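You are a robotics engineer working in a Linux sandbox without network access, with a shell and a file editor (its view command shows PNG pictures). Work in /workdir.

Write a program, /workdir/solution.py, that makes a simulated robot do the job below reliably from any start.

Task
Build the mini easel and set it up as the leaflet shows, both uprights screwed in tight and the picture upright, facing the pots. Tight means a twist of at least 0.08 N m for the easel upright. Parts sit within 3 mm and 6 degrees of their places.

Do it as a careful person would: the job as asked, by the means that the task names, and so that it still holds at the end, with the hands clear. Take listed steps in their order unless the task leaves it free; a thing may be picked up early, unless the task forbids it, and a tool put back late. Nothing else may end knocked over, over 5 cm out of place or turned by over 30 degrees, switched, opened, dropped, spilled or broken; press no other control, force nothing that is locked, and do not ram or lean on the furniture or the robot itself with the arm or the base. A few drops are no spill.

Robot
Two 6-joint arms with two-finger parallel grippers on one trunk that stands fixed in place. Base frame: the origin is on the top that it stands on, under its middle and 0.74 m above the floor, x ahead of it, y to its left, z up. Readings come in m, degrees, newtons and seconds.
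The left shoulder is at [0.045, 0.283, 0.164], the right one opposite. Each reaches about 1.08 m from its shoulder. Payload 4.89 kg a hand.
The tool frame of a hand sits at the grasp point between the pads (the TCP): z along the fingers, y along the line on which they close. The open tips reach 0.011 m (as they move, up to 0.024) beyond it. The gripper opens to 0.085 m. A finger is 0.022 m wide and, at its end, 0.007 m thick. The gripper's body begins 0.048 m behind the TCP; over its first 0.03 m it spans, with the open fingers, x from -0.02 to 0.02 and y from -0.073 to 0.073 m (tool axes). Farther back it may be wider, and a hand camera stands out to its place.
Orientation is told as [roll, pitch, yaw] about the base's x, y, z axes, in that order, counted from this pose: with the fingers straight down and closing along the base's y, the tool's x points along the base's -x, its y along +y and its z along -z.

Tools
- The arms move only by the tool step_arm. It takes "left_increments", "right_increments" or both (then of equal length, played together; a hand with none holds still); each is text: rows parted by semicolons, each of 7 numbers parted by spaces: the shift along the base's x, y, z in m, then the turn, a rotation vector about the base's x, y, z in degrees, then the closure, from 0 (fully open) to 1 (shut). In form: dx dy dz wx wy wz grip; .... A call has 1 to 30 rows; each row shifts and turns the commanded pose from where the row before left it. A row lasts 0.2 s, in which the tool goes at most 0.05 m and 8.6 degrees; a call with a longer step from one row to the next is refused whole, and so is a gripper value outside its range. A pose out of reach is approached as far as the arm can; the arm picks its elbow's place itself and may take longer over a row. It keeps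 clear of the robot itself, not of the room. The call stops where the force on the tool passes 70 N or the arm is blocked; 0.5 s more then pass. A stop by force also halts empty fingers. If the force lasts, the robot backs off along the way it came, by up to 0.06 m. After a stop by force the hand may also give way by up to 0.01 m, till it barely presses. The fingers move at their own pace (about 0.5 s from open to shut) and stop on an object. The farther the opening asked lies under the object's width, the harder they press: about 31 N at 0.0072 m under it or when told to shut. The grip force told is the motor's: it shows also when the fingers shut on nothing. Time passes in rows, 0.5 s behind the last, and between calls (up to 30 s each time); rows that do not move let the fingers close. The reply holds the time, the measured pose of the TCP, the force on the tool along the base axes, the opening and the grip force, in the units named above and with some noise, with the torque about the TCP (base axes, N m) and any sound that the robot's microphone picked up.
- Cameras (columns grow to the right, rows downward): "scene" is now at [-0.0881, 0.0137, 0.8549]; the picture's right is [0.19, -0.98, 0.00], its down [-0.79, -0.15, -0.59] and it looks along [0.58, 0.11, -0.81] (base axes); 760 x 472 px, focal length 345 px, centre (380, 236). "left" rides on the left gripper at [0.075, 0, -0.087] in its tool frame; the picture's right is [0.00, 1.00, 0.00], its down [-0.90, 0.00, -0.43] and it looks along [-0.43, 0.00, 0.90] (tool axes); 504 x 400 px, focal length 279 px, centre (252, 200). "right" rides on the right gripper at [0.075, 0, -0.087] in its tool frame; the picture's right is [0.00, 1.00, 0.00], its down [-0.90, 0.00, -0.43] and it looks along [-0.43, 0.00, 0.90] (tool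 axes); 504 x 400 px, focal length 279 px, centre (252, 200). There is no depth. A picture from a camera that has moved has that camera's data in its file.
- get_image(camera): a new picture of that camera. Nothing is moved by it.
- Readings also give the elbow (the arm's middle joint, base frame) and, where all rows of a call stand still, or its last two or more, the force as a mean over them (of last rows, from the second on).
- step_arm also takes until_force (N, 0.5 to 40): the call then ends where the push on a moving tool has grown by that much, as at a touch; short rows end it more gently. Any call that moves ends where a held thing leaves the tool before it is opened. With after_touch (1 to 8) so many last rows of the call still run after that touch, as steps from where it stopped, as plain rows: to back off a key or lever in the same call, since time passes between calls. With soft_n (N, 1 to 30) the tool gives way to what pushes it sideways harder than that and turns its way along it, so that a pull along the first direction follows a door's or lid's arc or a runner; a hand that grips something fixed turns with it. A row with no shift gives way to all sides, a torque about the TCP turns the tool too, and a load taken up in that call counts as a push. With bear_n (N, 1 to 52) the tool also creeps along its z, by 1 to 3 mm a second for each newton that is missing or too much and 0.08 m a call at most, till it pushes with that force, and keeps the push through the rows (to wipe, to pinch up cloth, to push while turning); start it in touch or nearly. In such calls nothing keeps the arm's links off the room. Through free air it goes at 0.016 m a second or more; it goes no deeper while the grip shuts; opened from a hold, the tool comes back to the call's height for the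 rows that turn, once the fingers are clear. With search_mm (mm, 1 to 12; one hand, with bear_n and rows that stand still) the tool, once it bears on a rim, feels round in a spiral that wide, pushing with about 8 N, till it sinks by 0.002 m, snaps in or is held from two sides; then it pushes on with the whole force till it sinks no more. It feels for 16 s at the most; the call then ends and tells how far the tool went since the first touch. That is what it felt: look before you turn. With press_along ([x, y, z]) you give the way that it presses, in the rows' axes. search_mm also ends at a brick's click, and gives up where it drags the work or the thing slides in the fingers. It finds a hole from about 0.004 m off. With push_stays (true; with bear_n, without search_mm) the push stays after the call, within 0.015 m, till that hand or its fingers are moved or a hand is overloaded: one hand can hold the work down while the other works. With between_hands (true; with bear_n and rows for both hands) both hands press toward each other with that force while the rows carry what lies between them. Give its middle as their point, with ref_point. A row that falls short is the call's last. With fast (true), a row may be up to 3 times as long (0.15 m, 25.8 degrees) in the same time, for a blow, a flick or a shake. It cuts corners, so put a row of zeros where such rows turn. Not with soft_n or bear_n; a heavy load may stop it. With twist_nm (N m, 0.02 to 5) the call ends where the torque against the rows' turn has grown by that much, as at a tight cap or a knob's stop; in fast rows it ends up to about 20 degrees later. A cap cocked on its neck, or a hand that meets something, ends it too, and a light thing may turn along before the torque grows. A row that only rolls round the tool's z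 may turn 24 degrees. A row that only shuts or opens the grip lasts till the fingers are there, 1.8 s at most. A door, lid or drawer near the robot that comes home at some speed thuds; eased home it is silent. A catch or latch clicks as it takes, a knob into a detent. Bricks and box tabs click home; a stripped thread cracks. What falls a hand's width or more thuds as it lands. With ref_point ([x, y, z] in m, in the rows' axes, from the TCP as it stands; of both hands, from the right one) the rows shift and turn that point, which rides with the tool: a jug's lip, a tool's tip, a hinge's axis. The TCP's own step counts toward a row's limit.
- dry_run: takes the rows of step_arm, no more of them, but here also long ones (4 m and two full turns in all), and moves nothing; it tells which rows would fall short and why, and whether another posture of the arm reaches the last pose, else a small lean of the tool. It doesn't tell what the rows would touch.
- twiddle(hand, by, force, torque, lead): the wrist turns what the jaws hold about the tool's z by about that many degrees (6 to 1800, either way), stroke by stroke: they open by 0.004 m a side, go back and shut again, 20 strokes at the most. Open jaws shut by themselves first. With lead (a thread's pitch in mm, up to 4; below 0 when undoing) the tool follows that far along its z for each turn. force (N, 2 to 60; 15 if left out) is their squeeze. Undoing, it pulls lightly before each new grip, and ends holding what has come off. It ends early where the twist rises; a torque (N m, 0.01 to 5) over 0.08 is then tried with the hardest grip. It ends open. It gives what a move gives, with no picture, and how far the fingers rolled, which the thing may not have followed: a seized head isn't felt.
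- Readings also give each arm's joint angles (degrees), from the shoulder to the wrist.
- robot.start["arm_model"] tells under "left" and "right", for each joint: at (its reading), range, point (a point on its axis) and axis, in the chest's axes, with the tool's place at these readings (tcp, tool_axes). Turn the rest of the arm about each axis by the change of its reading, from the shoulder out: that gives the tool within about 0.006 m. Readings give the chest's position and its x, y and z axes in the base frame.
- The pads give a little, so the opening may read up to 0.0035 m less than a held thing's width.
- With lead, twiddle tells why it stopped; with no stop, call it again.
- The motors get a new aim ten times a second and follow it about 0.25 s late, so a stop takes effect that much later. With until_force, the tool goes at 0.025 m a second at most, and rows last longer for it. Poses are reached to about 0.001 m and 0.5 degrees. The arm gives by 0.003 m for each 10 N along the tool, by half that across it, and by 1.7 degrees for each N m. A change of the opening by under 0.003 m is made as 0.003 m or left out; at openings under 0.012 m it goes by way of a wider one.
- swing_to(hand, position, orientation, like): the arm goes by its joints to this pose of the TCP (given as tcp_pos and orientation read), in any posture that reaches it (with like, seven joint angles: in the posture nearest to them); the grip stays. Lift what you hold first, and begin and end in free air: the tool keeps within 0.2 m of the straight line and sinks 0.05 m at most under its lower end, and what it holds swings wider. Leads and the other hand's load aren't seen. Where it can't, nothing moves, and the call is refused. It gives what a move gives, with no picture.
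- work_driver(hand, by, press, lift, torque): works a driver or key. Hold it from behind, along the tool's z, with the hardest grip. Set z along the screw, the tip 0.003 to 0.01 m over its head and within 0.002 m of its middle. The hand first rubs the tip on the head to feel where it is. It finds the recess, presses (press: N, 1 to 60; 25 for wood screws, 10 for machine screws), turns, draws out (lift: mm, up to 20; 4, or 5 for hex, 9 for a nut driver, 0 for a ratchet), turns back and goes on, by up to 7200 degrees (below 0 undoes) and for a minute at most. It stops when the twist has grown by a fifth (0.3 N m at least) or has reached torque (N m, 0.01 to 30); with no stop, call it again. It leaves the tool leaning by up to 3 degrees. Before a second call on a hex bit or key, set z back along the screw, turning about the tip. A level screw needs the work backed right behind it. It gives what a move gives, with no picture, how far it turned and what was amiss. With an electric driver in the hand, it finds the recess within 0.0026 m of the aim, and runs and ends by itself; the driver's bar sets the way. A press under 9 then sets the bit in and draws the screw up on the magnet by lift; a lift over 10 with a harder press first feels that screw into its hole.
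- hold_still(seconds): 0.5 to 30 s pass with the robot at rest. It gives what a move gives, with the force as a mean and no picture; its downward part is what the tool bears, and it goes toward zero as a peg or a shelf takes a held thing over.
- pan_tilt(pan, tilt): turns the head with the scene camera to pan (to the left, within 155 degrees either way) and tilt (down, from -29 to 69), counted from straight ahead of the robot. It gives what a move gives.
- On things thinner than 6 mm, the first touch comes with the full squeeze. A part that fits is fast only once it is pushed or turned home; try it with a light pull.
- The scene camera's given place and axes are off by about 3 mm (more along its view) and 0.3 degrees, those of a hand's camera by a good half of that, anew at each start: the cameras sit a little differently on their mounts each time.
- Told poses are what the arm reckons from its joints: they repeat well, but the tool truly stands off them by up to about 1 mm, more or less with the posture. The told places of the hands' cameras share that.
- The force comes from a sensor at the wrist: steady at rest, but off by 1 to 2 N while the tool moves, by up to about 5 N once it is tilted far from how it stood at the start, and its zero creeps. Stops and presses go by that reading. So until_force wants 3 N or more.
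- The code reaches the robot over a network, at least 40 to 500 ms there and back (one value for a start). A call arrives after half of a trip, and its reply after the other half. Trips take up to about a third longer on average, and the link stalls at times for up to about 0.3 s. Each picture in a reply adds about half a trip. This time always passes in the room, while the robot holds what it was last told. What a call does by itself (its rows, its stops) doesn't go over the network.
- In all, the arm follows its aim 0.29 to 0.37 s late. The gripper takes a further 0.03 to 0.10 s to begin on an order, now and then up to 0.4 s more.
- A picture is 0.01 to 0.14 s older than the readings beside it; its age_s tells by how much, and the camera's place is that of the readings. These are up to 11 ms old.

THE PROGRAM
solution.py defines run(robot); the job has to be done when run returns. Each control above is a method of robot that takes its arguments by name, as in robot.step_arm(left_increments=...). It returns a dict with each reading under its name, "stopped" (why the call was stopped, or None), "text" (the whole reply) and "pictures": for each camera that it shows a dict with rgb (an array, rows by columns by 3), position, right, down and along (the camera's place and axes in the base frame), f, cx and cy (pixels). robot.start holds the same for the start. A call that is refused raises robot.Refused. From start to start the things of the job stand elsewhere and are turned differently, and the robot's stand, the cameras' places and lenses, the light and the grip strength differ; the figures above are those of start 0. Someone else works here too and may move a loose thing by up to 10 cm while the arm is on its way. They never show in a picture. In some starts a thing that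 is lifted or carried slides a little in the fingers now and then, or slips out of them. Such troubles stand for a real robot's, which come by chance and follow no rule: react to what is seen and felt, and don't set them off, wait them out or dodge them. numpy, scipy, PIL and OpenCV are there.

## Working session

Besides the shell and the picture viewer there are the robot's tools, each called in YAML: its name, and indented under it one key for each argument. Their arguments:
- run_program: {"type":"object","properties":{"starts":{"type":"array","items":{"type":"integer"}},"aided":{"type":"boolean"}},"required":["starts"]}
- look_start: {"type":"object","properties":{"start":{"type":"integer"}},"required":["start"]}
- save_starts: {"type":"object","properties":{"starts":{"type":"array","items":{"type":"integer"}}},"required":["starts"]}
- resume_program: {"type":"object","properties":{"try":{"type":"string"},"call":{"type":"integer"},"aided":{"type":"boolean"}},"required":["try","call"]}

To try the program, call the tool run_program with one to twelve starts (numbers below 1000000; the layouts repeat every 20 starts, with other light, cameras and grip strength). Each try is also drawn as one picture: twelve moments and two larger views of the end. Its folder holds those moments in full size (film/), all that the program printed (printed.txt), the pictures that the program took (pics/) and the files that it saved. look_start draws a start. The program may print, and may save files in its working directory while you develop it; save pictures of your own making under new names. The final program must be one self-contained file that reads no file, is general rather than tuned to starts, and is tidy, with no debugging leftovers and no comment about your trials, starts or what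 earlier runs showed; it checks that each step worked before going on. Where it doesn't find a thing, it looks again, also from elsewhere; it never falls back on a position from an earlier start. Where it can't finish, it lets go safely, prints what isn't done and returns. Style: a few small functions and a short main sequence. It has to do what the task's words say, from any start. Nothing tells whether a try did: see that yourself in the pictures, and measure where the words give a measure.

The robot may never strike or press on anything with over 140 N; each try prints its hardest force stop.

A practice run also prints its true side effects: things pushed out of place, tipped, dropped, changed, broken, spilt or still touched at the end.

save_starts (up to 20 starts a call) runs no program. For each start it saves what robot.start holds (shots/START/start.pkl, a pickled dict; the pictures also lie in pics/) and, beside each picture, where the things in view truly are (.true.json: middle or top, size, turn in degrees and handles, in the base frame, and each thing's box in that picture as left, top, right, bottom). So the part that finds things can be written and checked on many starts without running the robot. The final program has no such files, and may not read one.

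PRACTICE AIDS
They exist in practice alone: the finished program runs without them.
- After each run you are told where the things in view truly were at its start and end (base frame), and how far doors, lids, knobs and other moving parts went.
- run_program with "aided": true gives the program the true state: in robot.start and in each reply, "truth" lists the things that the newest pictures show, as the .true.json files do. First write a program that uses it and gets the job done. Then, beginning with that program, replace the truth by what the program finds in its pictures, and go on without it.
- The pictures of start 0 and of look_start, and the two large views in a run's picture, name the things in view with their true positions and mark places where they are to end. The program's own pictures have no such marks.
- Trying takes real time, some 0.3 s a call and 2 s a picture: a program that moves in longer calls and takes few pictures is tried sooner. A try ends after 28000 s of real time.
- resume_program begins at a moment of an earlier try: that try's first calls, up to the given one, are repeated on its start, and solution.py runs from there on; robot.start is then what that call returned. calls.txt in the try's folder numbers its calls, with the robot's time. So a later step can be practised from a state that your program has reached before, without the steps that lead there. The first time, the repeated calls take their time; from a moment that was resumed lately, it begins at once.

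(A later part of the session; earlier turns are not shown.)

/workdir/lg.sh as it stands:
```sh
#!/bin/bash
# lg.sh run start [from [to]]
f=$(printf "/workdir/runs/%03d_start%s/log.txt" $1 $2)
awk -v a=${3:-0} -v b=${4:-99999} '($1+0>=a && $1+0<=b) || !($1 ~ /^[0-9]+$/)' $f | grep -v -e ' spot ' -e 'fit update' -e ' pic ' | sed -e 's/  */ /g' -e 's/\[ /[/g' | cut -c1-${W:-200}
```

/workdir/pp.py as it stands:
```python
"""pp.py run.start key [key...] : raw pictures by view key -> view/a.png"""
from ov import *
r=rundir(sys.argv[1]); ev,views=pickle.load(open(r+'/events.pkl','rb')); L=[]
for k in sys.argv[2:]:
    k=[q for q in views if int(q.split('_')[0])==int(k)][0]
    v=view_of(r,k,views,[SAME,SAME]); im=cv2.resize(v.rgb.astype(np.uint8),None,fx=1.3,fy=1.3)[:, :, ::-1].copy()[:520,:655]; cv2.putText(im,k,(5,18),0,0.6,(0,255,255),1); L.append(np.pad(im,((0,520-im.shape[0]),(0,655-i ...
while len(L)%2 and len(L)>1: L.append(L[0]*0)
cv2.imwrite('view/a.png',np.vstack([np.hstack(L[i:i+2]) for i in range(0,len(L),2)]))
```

```bash
cd /workdir; W=215 ./lg.sh 28 207 0 140 | grep -v refine | awk '/hand_over|aims|touch|screw|twid|TROUBLE|measure_hold|confirm|close_in/' | sed -n 1,75p | cut -c1-215
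```

```text
 29 74.8 step r line<close_in<fetch 3 [521.6 -348.7 92.2] [-0.1 0.1 5.6] F [-0.1 0.1 0. ] op 34.5 
 30 78.1 step r close_in<fetch<build 9 {'until_force': 7} [521.7 -348.7 43.2] [-0.1 -0.3 5.6] F [-0.1 0.1 0.4] op 34.5 
 31 79.3 step r fingers<take<close_in<fetch 1 [521.8 -349.2 43.5] [-0.2 -0.4 5.3] F [0.4 -2.2 1. ] op 15.9 
 33 85.3 step r <genexpr><hand_over 16 [579.9 -79.6 369.2] [0.1 42.8 -89.8] F [0.6 -0.7 -1.7] op 15.7 
 34 85.3 fit measure_hold upright 1 ['034_right'] 0.95 1.27 (579.8 -146.5 279.6) y89.9 l46.8 moved [-1.4 0.4 -0.9 0. 0.1 0. ] err 
 34 85.3 fit measure_hold upright 1 ['034_right'] 0.96 1.28 (579.4 -145.9 279.1) y89.9 l46.5 moved [-0.4 0.6 -0.5 0.3 0.1 -0.1] err 
 35 88.1 step l <genexpr><hand_over 10 [578.6 52.1 468. ] [-45. -10.9 -10.6] F [-0.8 1.5 -0.6] op 36.0 
 37 89.5 step l line<close_in<hand_over 3 [577.9 38.7 455.8] [-45.7 -10.9 -10.6] F [0.2 0.8 0. ] op 36.0 
 38 92.8 step l close_in<hand_over<build 10 {'until_force': 7} [578.6 7.6 426.5] [-45.7 -10.9 -10.1] F [-0.4 1.6 -0.4] op 36.0 
 39 93.8 step l fingers<take<close_in<hand_over 1 [578.6 7.8 426.6] [-45.7 -10.9 -10.1] F [-0.2 2.1 -0.2] op 15.9 
 40 94.8 step r fingers<release<hand_over 1 [579.8 -79.8 370.3] [0.2 42.7 -89.7] F [0.4 -0.7 -0.8] op 39.1 
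 41 96.7 step r line<hand_over<build 6 [580.3 -127.3 421.4] [0.2 42.7 -89.7] F [0.5 0.2 -1.4] op 39.1 
 43 104.4 step l <genexpr><aims 17 [393.8 2.9 295.6] [0.1 -0.4 80.3] F [0.6 0.7 1.4] op 15.9 
 44 104.4 fit measure_hold upright 1 ['044_left'] 1.00 1.33 (393.1 5.0 82.0) y-175.0 l0.8 moved [-0. 1.4 -0.1 0.5 -0.1 -0. ] err 
 44 104.4 fit measure_hold upright 1 ['044_left'] 1.00 1.32 (393.1 4.9 82.1) y-175.0 l0.8 moved [-0. -0. 0.1 0. -0. -0. ] err 
 45 106.3 step l <genexpr><aims 5 [472.1 -75.5 273.9] [-0.1 0.5 80.2] F [0.4 0.5 0.8] op 15.9 
 46 106.3 fit measure_hold upright 1 ['046_left'] 0.72 0.87 (471.6 -77.0 60.3) y-175.1 l0.2 moved [-0. -0.1 -0. -0. 0. -0. ] err 
 46 106.3 fit measure_hold upright 1 ['046_left'] 0.76 0.90 (471.5 -77.5 60.2) y-175.1 l0.2 moved [-0.1 -0.7 -0.2 -0.1 0. 0. ] err 
 46 106.3 fit measure_hold upright 1 ['046_left'] 0.76 0.90 (471.5 -77.6 60.2) y-175.1 l0.2 moved [0. -0. 0. -0. -0. 0.] err 
 46 106.3 fit measure_hold upright 1 ['046_left'] 0.60 0.78 (471.8 -76.0 52.2) y-175.1 l0.2 moved [0.2 0.9 -0.2 0.3 -0.1 0. ] err 
 46 106.3 fit measure_hold upright 1 ['046_left'] 0.56 0.75 (471.8 -75.9 52.1) y-175.1 l0.3 moved [0.1 0.1 -0.1 0.1 -0. 0. ] err 
 46 106.3 fit measure_hold upright 1 ['046_left'] 0.72 0.87 (472.1 -74.4 45.2) y-175.1 l0.1 moved [0.4 2.5 0.9 0.2 -0. 0. ] err 
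 46 106.3 fit measure_hold upright 1 ['046_left'] 0.52 0.72 (472.1 -74.5 45.4) y-175.1 l0.1 moved [0. -0.1 0.2 -0.1 0. -0. ] err 
 46 106.3 fit measure_hold upright 1 ['046_left'] 0.40 0.63 (472.4 -72.7 36.5) y-175.1 l0.9 moved [0.7 4.2 0.1 1. -0.2 0. ] err 
 46 106.3 fit measure_hold upright 1 ['046_left'] 0.52 0.72 (472.4 -72.6 36.5) y-175.1 l0.9 moved [0. 0.1 0.1 0. -0. -0. ] err 
 46 106.3 fit measure_hold upright 1 ['046_left'] 0.60 0.74 (466.0 -109.1 62.0) y-175.3 l8.9 moved [-0.1 -0.8 -1.1 0.3 -0. 0. ] err 
 46 106.3 fit measure_hold upright 1 ['046_left'] 0.56 0.72 (466.0 -109.6 62.1) y-175.3 l9.0 moved [-0.1 -0.5 0.1 -0.1 0. 0. ] err 
 46 106.3 fit measure_hold upright 1 ['046_left'] 0.44 0.64 (466.2 -108.3 55.3) y-175.3 l9.2 moved [-0. -0. 0.2 -0.1 0. -0. ] err 
 46 106.3 fit measure_hold upright 1 ['046_left'] 0.48 0.66 (466.1 -108.7 55.3) y-175.3 l9.3 moved [-0.1 -0.4 0.1 -0.1 0. -0. ] err 
 46 106.3 fit measure_hold upright 1 ['046_left'] 0.56 0.72 (466.4 -107.3 47.3) y-175.3 l9.0 moved [0.2 1. 0.2 0.1 -0. 0. ] err 
 46 106.3 fit measure_hold upright 1 ['046_left'] 0.52 0.69 (466.4 -106.8 47.3) y-175.3 l8.9 moved [0.1 0.4 -0. 0.1 -0. 0. ] err 
 46 106.3 fit measure_hold upright 1 ['046_left'] 0.40 0.61 (466.3 -108.0 39.2) y-175.3 l9.1 moved [0.1 0.2 0.1 0. -0. -0. ] err 
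 46 106.3 fit measure_hold upright 1 ['046_left'] 0.52 0.69 (466.3 -107.9 39.2) y-175.3 l9.1 moved [0. 0.1 -0. 0. -0. -0. ] err 
 46 106.3 fit measure_hold upright 1 ['046_left'] 0.68 0.91 (476.9 -46.2 63.1) y-175.2 l8.4 moved [-0.1 -0.7 0.4 -0.5 0.1 -0. ] err 
 46 106.3 fit measure_hold upright 1 ['046_left'] 0.68 0.90 (476.8 -46.7 63.0) y-175.2 l8.2 moved [-0.1 -0.5 -0. -0.1 0. -0. ] err 
 46 106.3 fit measure_hold upright 1 ['046_left'] 0.72 0.94 (476.8 -46.5 54.3) y-175.2 l8.8 moved [-0.2 -1. -0.3 -0.1 0. -0. ] err 
 46 106.3 fit measure_hold upright 1 ['046_left'] 0.60 0.84 (476.7 -47.2 54.2) y-175.2 l8.6 moved [-0.1 -0.6 -0.1 -0.1 0. -0. ] err 
 46 106.3 fit measure_hold upright 1 ['046_left'] 0.68 0.90 (476.9 -46.1 46.7) y-175.2 l8.6 moved [-0.1 -0.6 0. -0.2 0. -0. ] err 
 46 106.3 fit measure_hold upright 1 ['046_left'] 0.64 0.86 (476.8 -46.7 46.8) y-175.2 l8.4 moved [-0.1 -0.6 0. -0.2 0. -0. ] err 
 46 106.3 fit measure_hold upright 1 ['046_left'] 0.52 0.76 (476.9 -46.1 38.6) y-175.2 l8.7 moved [-0.1 -0.6 -0.1 -0.1 0. -0. ] err 
 46 106.3 fit measure_hold upright 1 ['046_left'] 0.56 0.80 (476.8 -46.6 38.5) y-175.2 l8.7 moved [-0.1 -0.5 -0.1 -0.1 0. -0. ] err 
 46 106.3 fit measure_hold upright 1 ['046_left'] 0.88 0.91 (461.3 -136.6 67.7) y-175.7 l16.8 moved [0.4 2.2 -3. 1.3 -0.2 0. ] err 
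 46 106.3 fit measure_hold upright 1 ['046_left'] 0.80 0.86 (461.2 -136.6 67.6) y-175.7 l16.7 moved [-0. 0. -0.1 0. 0. -0. ] err 
 46 106.3 fit measure_hold upright 1 ['046_left'] 0.92 0.93 (461.3 -136.7 64.0) y-175.8 l18.1 moved [0.4 2.1 1.3 -0. -0. 0. ] err 
 46 106.3 fit measure_hold upright 1 ['046_left'] 1.00 0.98 (461.2 -137.0 64.3) y-175.8 l18.3 moved [-0.1 -0.4 0.2 -0.1 0. -0. ] err 
 47 109.7 step l line<settle<touch<screw_in 9 {'until_force': 8} [480.3 -82. 257.8] [-0.5 -17.7 80.3] F [0.7 0.2 1.2] op 15.9 
 48 111.1 step l line<settle<touch<screw_in 4 [481.3 -81.9 255. ] [0.1 -17.6 80.2] F [0.6 0.3 0.7] op 15.9 
 49 113.8 step l line<touch<screw_in 10 {'until_force': 4} [480.7 -81.4 244.1] [-0.4 -18.1 80.8] F [0.9 0. 1.6] op 15.9 
 50 115.2 step l touch<screw_in<build 4 {'bear_n': 4} [480.7 -80.2 240.3] [-0.4 -18.1 80.8] F [0.8 0.3 1.3] op 15.9 
 51 116.4 step l line<screw_in<build 3 [480.5 -80.2 248.9] [-0.4 -18.1 80.8] F [0.7 0.4 0.7] op 15.9 
 52 117.9 step l line<settle<touch<screw_in 4 [471.3 -83.1 262.4] [0. -17.5 80.3] F [1.1 1. 0.8] op 15.9 
 53 119.3 step l line<settle<touch<screw_in 4 {'until_force': 8} [470.6 -82.7 258.1] [-0.4 -18.2 80.4] F [0.7 0.5 1. ] op 15.9 
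 54 120.7 step l line<settle<touch<screw_in 4 [470.5 -82.9 255.2] [0. -17.5 80.3] F [1. 0.4 0.8] op 15.9 
 55 123.4 step l line<touch<screw_in 10 {'until_force': 4} [470.3 -82.8 244. ] [-0.5 -17.6 80.4] F [0.5 0.4 1.4] op 15.9 
 56 124.8 step l touch<screw_in<build 4 {'bear_n': 4} [470.4 -82.5 241.4] [-0.5 -17.6 80.4] F [0.8 -0.1 0.9] op 15.9 
 57 126.4 step l line<aims<screw_in 5 [470.9 -82. 279.4] [-0.5 -17.6 80.4] F [1.5 0. 0.7] op 15.9 
 58 126.4 fit measure_hold upright 1 ['058_left'] 0.80 0.88 (473.1 -76.4 60.8) y-175.0 l0.3 moved [0. 0.1 0. 0. -0. 0. ] err 
 58 126.4 fit measure_hold upright 1 ['058_left'] 0.84 0.92 (473.3 -75.9 61.0) y-175.0 l0.3 moved [0.2 0.7 0.3 0.1 -0. 0. ] err 
 58 126.4 fit measure_hold upright 1 ['058_left'] 0.83 0.90 (473.3 -75.8 60.9) y-175.0 l0.3 moved [0.1 0.1 -0. -0. -0. -0. ] err 
 58 126.4 fit measure_hold upright 1 ['058_left'] 0.85 0.89 (473.8 -73.0 52.4) y-175.0 l0.9 moved [0.7 3.6 -0.3 1. -0.2 0. ] err 
 58 126.4 fit measure_hold upright 1 ['058_left'] 0.81 0.88 (473.9 -72.6 52.3) y-175.0 l1.0 moved [0.1 0.3 -0.2 0.1 -0. 0. ] err 
 58 126.4 fit measure_hold upright 1 ['058_left'] 0.68 0.78 (474.3 -70.5 44.9) y-175.0 l1.4 moved [1.1 6.1 0.2 1.5 -0.3 0. ] err 
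 58 126.4 fit measure_hold upright 1 ['058_left'] 0.72 0.81 (474.3 -70.3 44.8) y-175.0 l1.4 moved [0. 0.2 -0.2 0.1 -0. 0. ] err 
 58 126.4 fit measure_hold upright 1 ['058_left'] 0.62 0.75 (473.5 -75.5 36.8) y-175.0 l0.3 moved [0.2 1.1 0.1 0.2 -0. 0. ] err 
 58 126.4 fit measure_hold upright 1 ['058_left'] 0.61 0.74 (473.5 -75.5 36.9) y-175.0 l0.3 moved [0. 0. 0.1 -0. -0. -0. ] err 
 58 126.4 fit measure_hold upright 1 ['058_left'] 0.83 0.87 (467.8 -107.5 63.2) y-175.2 l9.0 moved [0.3 1.3 0.4 0.2 -0. 0. ] err 
 58 126.4 fit measure_hold upright 1 ['058_left'] 0.87 0.90 (468.0 -107.0 63.1) y-175.2 l8.9 moved [0.2 0.5 -0.1 0.1 -0. 0. ] err 
 58 126.4 fit measure_hold upright 1 ['058_left'] 0.79 0.84 (467.5 -109.9 54.6) y-175.2 l9.4 moved [-0.1 -1.1 -0.2 -0.2 0. -0. ] err 
 58 126.4 fit measure_hold upright 1 ['058_left'] 0.83 0.87 (467.7 -109.6 54.5) y-175.2 l9.3 moved [0.1 0.3 -0.1 0.1 -0. 0. ] err 
 58 126.4 fit measure_hold upright 1 ['058_left'] 0.73 0.79 (467.9 -107.8 46.6) y-175.2 l8.9 moved [0.3 1.1 -0.2 0.3 -0.1 0. ] err 
 58 126.4 fit measure_hold upright 1 ['058_left'] 0.72 0.78 (468.2 -106.5 46.4) y-175.2 l8.6 moved [0.3 1.3 -0.2 0.3 -0.1 0. ] err 
 58 126.4 fit measure_hold upright 1 ['058_left'] 0.61 0.72 (467.7 -109.5 38.6) y-175.2 l9.3 moved [-0. -0.6 -0.3 -0.1 0. -0. ] err 
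 58 126.4 fit measure_hold upright 1 ['058_left'] 0.59 0.71 (467.8 -109.2 38.5) y-175.2 l9.2 moved [0.1 0.3 -0.1 0.1 -0. 0. ] err 
 58 126.4 fit measure_hold upright 1 ['058_left'] 0.76 0.86 (478.5 -44.2 64.0) y-175.1 l8.8 moved [-0.1 0.1 0.3 -0. 0. 0. ] err 
 58 126.4 fit measure_hold upright 1 ['058_left'] 0.84 0.91 (478.5 -44.1 64.0) y-175.1 l8.8 moved [-0. 0.1 0. 0. -0. 0. ] err 
```

```bash
cd /workdir; python3 ov.py 28.207:44:upright 28.207:46:upright -z; cp view/a.png view/b.png; python3 pp.py 28.207 44 46; python3 -c "
import cv2,numpy as np
a=cv2.imread('/workdir/view/a.png');b=cv2.imread('/workdir/view/b.png');b=cv2.resize(b,(a.shape[1],b.shape[0]*a.shape[1]//b.shape[1]));cv2.imwrite('/workdir/view/a.png',np.vstack([a,b]))"; W=215 ./lg.sh 28 207 58 130 | awk '/twid|TROUBLE|bear_n/' | cut -c1-250 | head -30
```

```text
 62 136.1 step l touch<screw_in<build 4 {'bear_n': 4} [480.7 -83.5 240.7] [0.1 -26.7 80.3] F [1.2 0.1 0.9] op 15.9 
 68 145.7 step l touch<screw_in<build 4 {'bear_n': 4} [470.8 -82.4 239.2] [0. -26.6 80.3] F [1. -0.5 1. ] op 15.9 
 69 152.3 step l screw_in<build 30 {'bear_n': 4} [472.3 -75.2 225.1] [-23.7 13.1 -162.2] F [0.6 -1.3 4.5] op 15.9 
 70 169.4 twid l screw_in<build 1 {'by': 1080, 'lead': 1.25, 'torque': 0.12} [472. -74.5 222.8] [26.2 4.3 -18. ] F [1. -0.2 1.1] op 0.0 fingers rolled: 40.0 | strokes: 1 | stopped: the grip shut on nothing | STOP th
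 71 171.6 twid l screw_in<build 1 {'by': 1080, 'lead': 1.25, 'torque': 0.12} [472. -74.5 222.8] [26.2 4.3 -18. ] F [1. 0. 0.7] op 0.0 fingers rolled: 0.0 | strokes: 0 | stopped: the jaws are shut, and hold nothing |
 72 173.7 twid l screw_in<build 1 {'by': 1080, 'lead': 1.25, 'torque': 0.12} [472. -74.5 222.8] [26.2 4.3 -18. ] F [1.3 0.4 1. ] op 0.0 fingers rolled: 0.0 | strokes: 0 | stopped: the jaws are shut, and hold nothing
 74 176.4 TROUBLE the upright 1 does not get tight
122 263.4 step l touch<screw_in<build 4 {'bear_n': 4} [481.9 -74.7 247.5] [0.1 0.6 80.1] F [0.3 0.6 3.3] op 15.9 
128 272.4 step l touch<screw_in<build 4 {'bear_n': 4} [471. -76.5 245.3] [-0.2 0.4 80. ] F [0.8 -0.3 3.7] op 15.9 
129 279.0 step l screw_in<build 30 {'bear_n': 4} [471.7 -75.7 244.7] [0.2 -0.1 -159.8] F [1.5 0.3 3.3] op 15.9 
130 347.5 twid l screw_in<build 1 {'by': 1080, 'lead': 1.25, 'torque': 0.12} [470. -76.2 241. ] [0.1 -0.2 -160.5] F [0.8 0.1 1.3] op 24.4 fingers rolled: 1080.0 | strokes: 7
```

View /workdir/view/a.png

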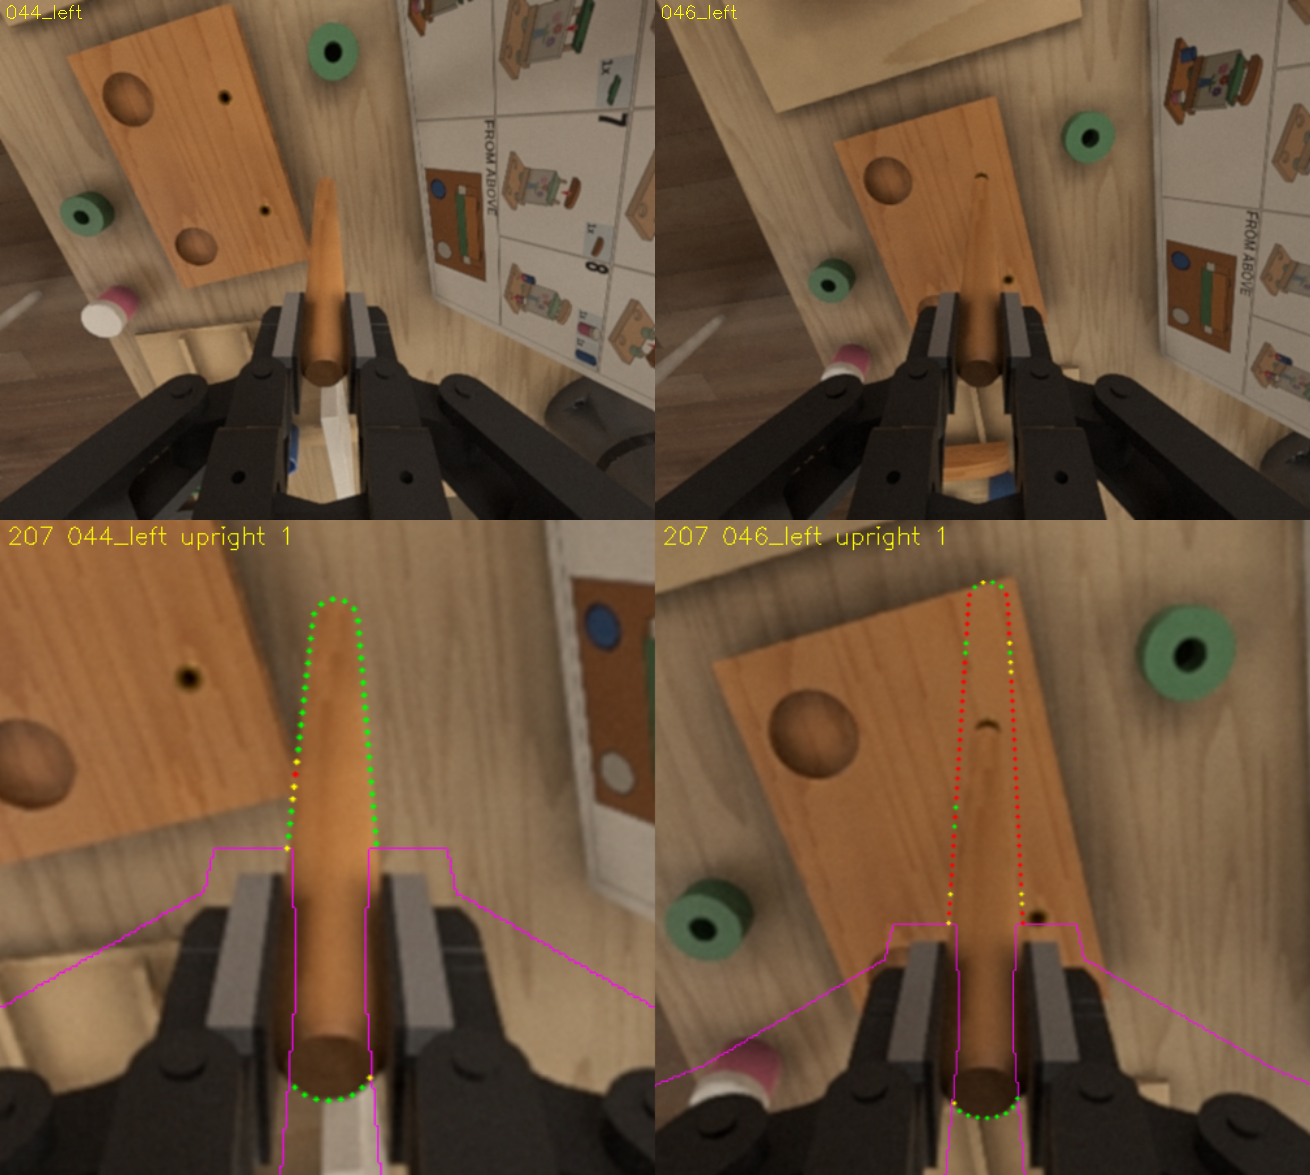

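```bash
cd /workdir; W=150 ./lg.sh 28 207 131 260 | awk '/dislodge|TROUBLE/' | head -24; echo; W=200 ./lg.sh 28 201 | awk '/TROUBLE/{print last2; print last; print} {if($0 ~ /close_in/){last2=last; last=$0}}' | tail -12; echo;  W=200 ./lg.sh 28 210 | awk '/TROUBLE.*missed/{print last4; print last3; print last2; print last; print} {if($0 ~ /close_in/){last4=last3;last3=last2;last2=last; last=$0}}'; W=200 ./lg.sh 28 203 | grep -B3 'TROUBLE the canvas'
```

```text
143 394.7 TROUBLE no grasp of the upright 2 has room
154 429.0 TROUBLE no grasp of the upright 2 has room
165 460.3 TROUBLE no grasp of the upright 2 has room
251 632.9 TROUBLE no grasp of the upright 2 has room

261 916.9 step l fingers<close_in<fetch 1 [391.4 105. 42.1] [5.9 -3.9 89.8] F [-1.1 -0.1 1.6] op 69.1 
262 919.2 step l line<close_in<fetch 7 [390.4 105. 103.6] [6. -4.6 90.3] F [-0.4 0.7 -1. ] op 69.1 
262 919.2 TROUBLE the fingers missed the clamp
296 1143.1 step l fingers<close_in<fetch 1 [391.3 105.8 42.7] [6.9 -4. 90.3] F [-0.2 0.2 0.1] op 69.1 
297 1145.4 step l line<close_in<fetch 7 [390.8 103.7 104.6] [6.5 -3.8 90.4] F [-0.6 0.2 -1.1] op 69.1 
297 1145.4 TROUBLE the fingers missed the clamp
332 1355.5 step l fingers<close_in<fetch 1 [391.1 104.8 42.1] [5.8 -3.9 89.9] F [-0.5 -0.1 -0.2] op 69.1 
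333 1357.8 step l line<close_in<fetch 7 [390.5 104.7 103.9] [5.7 -4.3 89.9] F [-0.7 0.7 -1.3] op 69.1 
333 1357.8 TROUBLE the fingers missed the clamp
372 1579.0 step l fingers<close_in<fetch 1 [391.1 105. 42.6] [6.6 -4.3 90.1] F [-0.2 0.8 1.2] op 69.1 
373 1581.3 step l line<close_in<fetch 7 [390.5 105.6 103.7] [7. -4.2 90. ] F [-0.4 0.7 0. ] op 69.1 
373 1581.3 TROUBLE the fingers missed the clamp

244 867.7 step l close_in<fetch<build 9 {'until_force': 7} [589.3 416.4 31.8] [0. 0. 59.5] F [-0.2 -0.6 1.7] op 69.3 
245 869.4 step l fingers<take<close_in<fetch 1 [590.4 417.1 37.1] [0.2 -0.5 59.5] F [-1.8 -0.2 14.4] op 0.0 
246 871.7 step l fingers<close_in<fetch 1 [590.3 416.9 36.7] [0.2 -0.6 59.5] F [0.4 -0.5 0.2] op 69.6 
247 874.0 step l line<close_in<fetch 7 [591.2 415.8 96.5] [0.1 0.4 59.5] F [0.7 -0.5 -0.1] op 69.6 
247 874.0 TROUBLE the fingers missed the clamp
250 808.0 step r <genexpr><look 11 [718.5 -487.8 243.9] [-0.1 -14.8 120.2] F [-1.4 2.2 -0.7] op 67.6 
251 808.0 refine canvas ['247_right', '249_right', '251_right'] 0.18 0.60 (707.4 -471.8 3.8) y91.5 l0.0 mark 0.44 err 
251 808.0 refine canvas ['247_right', '249_right', '251_right'] 0.26 0.73 (709.8 -473.7 8.4) y90.0 l0.0 mark 0.53 err 
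251 808.0 TROUBLE the canvas is not where it was
--
281 916.1 refine canvas ['277_right', '279_right', '281_right'] 0.31 0.92 (713.2 -511.8 23.3) y89.9 l0.0 mark 0.89 err 
281 916.1 refine canvas ['277_right', '279_right', '281_right'] 0.33 0.96 (713.3 -470.2 23.5) y89.9 l0.0 mark 0.89 err 
281 916.1 refine canvas ['277_right', '279_right', '281_right'] 0.33 0.96 (713.3 -470.1 23.5) y89.9 l0.0 mark 0.89 err 
281 916.1 TROUBLE the canvas is not where it was
```

```bash
cd /workdir; W=170 ./lg.sh 28 203 | grep -e 'canvas' | awk '$1<251' | cut -c1-150 | awk '{k=$1; if(c[k]++<3) print}' | head -24; echo; W=200 ./lg.sh 28 201 250 262 | grep -v 'refine'; W=200 ./lg.sh 28 201 250 262 | grep refine | awk '{print $(NF-10),$(NF-9),$(NF-8),$(NF-7),$(NF-6),$(NF-5),$(NF-4),$(NF-3)}' | sort -k2 -n -r | head -4; echo; W=200 ./lg.sh 28 210 236 244 | grep -v refine;  W=200 ./lg.sh 28 210 236 260 | grep 'refine clamp' | cut -d' ' -f2,8- | sort -k3 -n -r | head -8
```

```text
 1 0.0 refine canvas ['001_scene'] 0.51 1.10 (711.7 -511.0 8.6) y89.6 l0.0 mark 0.50 err 
 1 0.0 refine canvas ['001_scene'] 0.59 1.21 (711.8 -468.4 8.7) y90.0 l0.0 mark 0.50 err 
 1 0.0 refine canvas ['001_scene'] 0.56 1.18 (712.5 -553.3 8.0) y89.3 l0.0 mark 0.50 err 
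 6 9.3 refine canvas ['004_left', '005_right', '006_scene'] 0.55 1.15 (714.7 -531.4 8.1) y88.1 l0.0 mark 0.50 err 
 6 9.3 refine canvas ['004_left', '005_right', '006_scene'] 0.47 1.03 (716.9 -484.1 7.1) y89.3 l0.0 mark 0.50 err 
 6 9.3 refine canvas ['004_left', '005_right', '006_scene'] 0.37 0.82 (714.2 -573.5 7.9) y86.5 l3.7 mark 0.50 err 
 9 31.1 refine canvas ['004_left', '005_right', '006_scene', '008_left', '009_scene'] 0.44 0.99 (714.2 -557.6 8.0) y88.2 l0.0 mark 0.50 err 
 9 31.1 refine canvas ['004_left', '005_right', '006_scene', '008_left', '009_scene'] 0.50 1.02 (718.3 -515.8 5.2) y89.3 l7.4 mark 0.50 err 
 9 31.1 refine canvas ['004_left', '005_right', '006_scene', '008_left', '009_scene'] 0.61 1.18 (718.4 -476.7 5.4) y88.3 l7.7 mark 0.50 err 
144 514.1 refine canvas ['142_left', '143_right', '144_scene'] 0.51 1.14 (717.9 -503.4 7.3) y-90.1 l0.0 mark 0.59 err 
144 514.1 refine canvas ['142_left', '143_right', '144_scene'] 0.51 1.09 (717.2 -460.8 7.3) y90.7 l0.0 mark 0.50 err 
144 514.1 refine canvas ['142_left', '143_right', '144_scene'] 0.53 1.13 (718.0 -556.7 6.8) y89.8 l0.0 mark 0.50 err 
147 525.1 refine canvas ['142_left', '143_right', '144_scene', '146_left', '147_scene'] 0.55 1.20 (718.0 -508.0 6.5) y-89.9 l0.0 mark 0.58 err 
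147 525.1 refine canvas ['142_left', '143_right', '144_scene', '146_left', '147_scene'] 0.56 1.11 (719.9 -559.6 4.2) y88.8 l7.2 mark 0.50 err 
147 525.1 refine canvas ['142_left', '143_right', '144_scene', '146_left', '147_scene'] 0.61 1.20 (719.1 -470.6 5.7) y89.3 l10.8 mark 0.50 err 

250 857.4 fit measure_easel base ['248_left', '250_left'] 0.97 1.45 (501.9 -17.4 0.3) y86.4 l0.0 moved [-0.6 0.5 0.1 -0. -0. -0.1] err 
250 857.4 fit measure_easel base ['248_left', '250_left'] 0.98 1.45 (501.9 -17.4 0.4) y86.4 l0.0 moved [0. -0. 0.1 -0. -0. 0. ] err 
250 857.4 fit confirm canvas ['248_left', '250_left'] 0.96 1.30 (475.9 -15.3 72.4) y86.5 l0.1 moved [0.1 0.4 0.1 -0.1 -0.1 0.1] err 
250 857.4 fit confirm canvas ['248_left', '250_left'] 0.96 1.30 (475.9 -15.3 72.4) y86.5 l0.1 moved [0. -0. 0. -0. -0. 0.] err 
251 861.0 step l <genexpr><look 7 [331.6 -43.2 102.3] [0.1 39.9 -120. ] F [-0.3 0.8 0.7] op 31.2 
253 867.3 step l <genexpr><look 24 [384. 61.7 157.1] [0.2 -14.9 -60. ] F [-0.3 0.5 -0.2] op 31.2 
255 874.4 step l <genexpr><look 28 [519.6 129.8 174. ] [-0.4 40. 29.9] F [0.5 1. -0.4] op 31.2 
257 910.3 step l <genexpr><fetch 22 [390.3 105.1 104.3] [6. -4.4 90.3] F [-0.6 0.6 0.3] op 69.1 
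258 910.3 fit find_again clamp ['258_left'] 1.00 1.48 (400.1 57.0 6.4) y-89.8 l7.1 moved [0.2 0.1 -0.1 -0. 0. -0. ] err 
258 910.3 fit find_again clamp ['258_left'] 1.00 1.48 (400.1 57.1 6.3) y-89.8 l7.1 moved [-0. 0.1 -0.1 -0. 0. -0. ] err 
259 912.4 step l line<close_in<fetch 3 [390.4 105.2 83.4] [5.5 -3.9 90.4] F [-0.1 0.3 0.1] op 69.1 
260 915.8 step l close_in<fetch<build 9 {'until_force': 7} [391.4 104.9 42. ] [5.9 -3.9 89.9] F [-1.2 0.7 1.5] op 69.1 STOP stopped in row 8 (left hand): the force on the tool changed 
261 916.9 step l fingers<close_in<fetch 1 [391.4 105. 42.1] [5.9 -3.9 89.8] F [-1.1 -0.1 1.6] op 69.1 
262 919.2 step l line<close_in<fetch 7 [390.4 105. 103.6] [6. -4.6 90.3] F [-0.4 0.7 -1. ] op 69.1 
262 919.2 TROUBLE the fingers missed the clamp
'256_left'] 0.97 1.90 (399.9 56.9 6.3) y-89.8 l7.1
'256_left'] 0.97 1.90 (399.9 56.9 6.3) y-89.8 l7.1
'256_left'] 0.97 1.89 (399.9 56.9 6.3) y-89.8 l7.1
'256_left'] 0.97 1.89 (399.9 56.9 6.3) y-89.8 l7.0

237 823.8 step l <genexpr><look 11 [586.9 411.2 154.3] [-0.1 -15. 60.4] F [0.3 -0.7 -0.1] op 31.1 
239 827.9 step l <genexpr><look 13 [701.4 417.8 98.8] [-0.2 40.1 -0.2] F [-1.5 -0.9 0. ] op 31.1 
241 861.7 step l <genexpr><fetch 12 [591.2 416. 101.7] [-0.1 0. 59.5] F [0.9 -0.1 0.1] op 69.3 
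242 861.7 fit find_again clamp ['242_left'] 0.92 1.39 (600.4 410.8 8.5) y-120.5 l0.0 moved [0.4 0.6 -0.1 -0. 0. 0.1] err 
242 861.7 fit find_again clamp ['242_left'] 0.92 1.39 (600.4 410.8 8.4) y-120.5 l0.0 moved [0. -0. -0.1 -0. 0. 0. ] err 
243 864.0 step l line<close_in<fetch 3 [590.6 416.6 81.4] [0. 0.1 59.4] F [0.8 -0.5 0.3] op 69.3 
244 867.7 step l close_in<fetch<build 9 {'until_force': 7} [589.3 416.4 31.8] [0. 0. 59.5] F [-0.2 -0.6 1.7] op 69.3 
892.0 1.00 1.93 (622.7 476.8 2.1) y-137.5 l10.7 mark 0.50 err 
892.0 1.00 1.93 (622.7 476.8 2.1) y-137.5 l10.7 mark 0.50 err 
892.0 1.00 1.93 (622.7 476.8 2.0) y-137.5 l10.8 mark 0.50 err 
892.0 1.00 1.93 (622.7 476.8 2.0) y-137.5 l10.7 mark 0.50 err 
827.9 0.94 1.89 (600.0 410.2 8.6) y-120.6 l0.0 mark 0.50 err 
827.9 0.94 1.89 (600.0 410.2 8.6) y-120.6 l0.0 mark 0.50 err 
827.9 0.93 1.89 (600.0 410.2 8.6) y-120.6 l0.0 mark 0.50 err 
827.9 0.93 1.89 (600.0 410.2 8.6) y-120.6 l0.0 mark 0.50 err 
```

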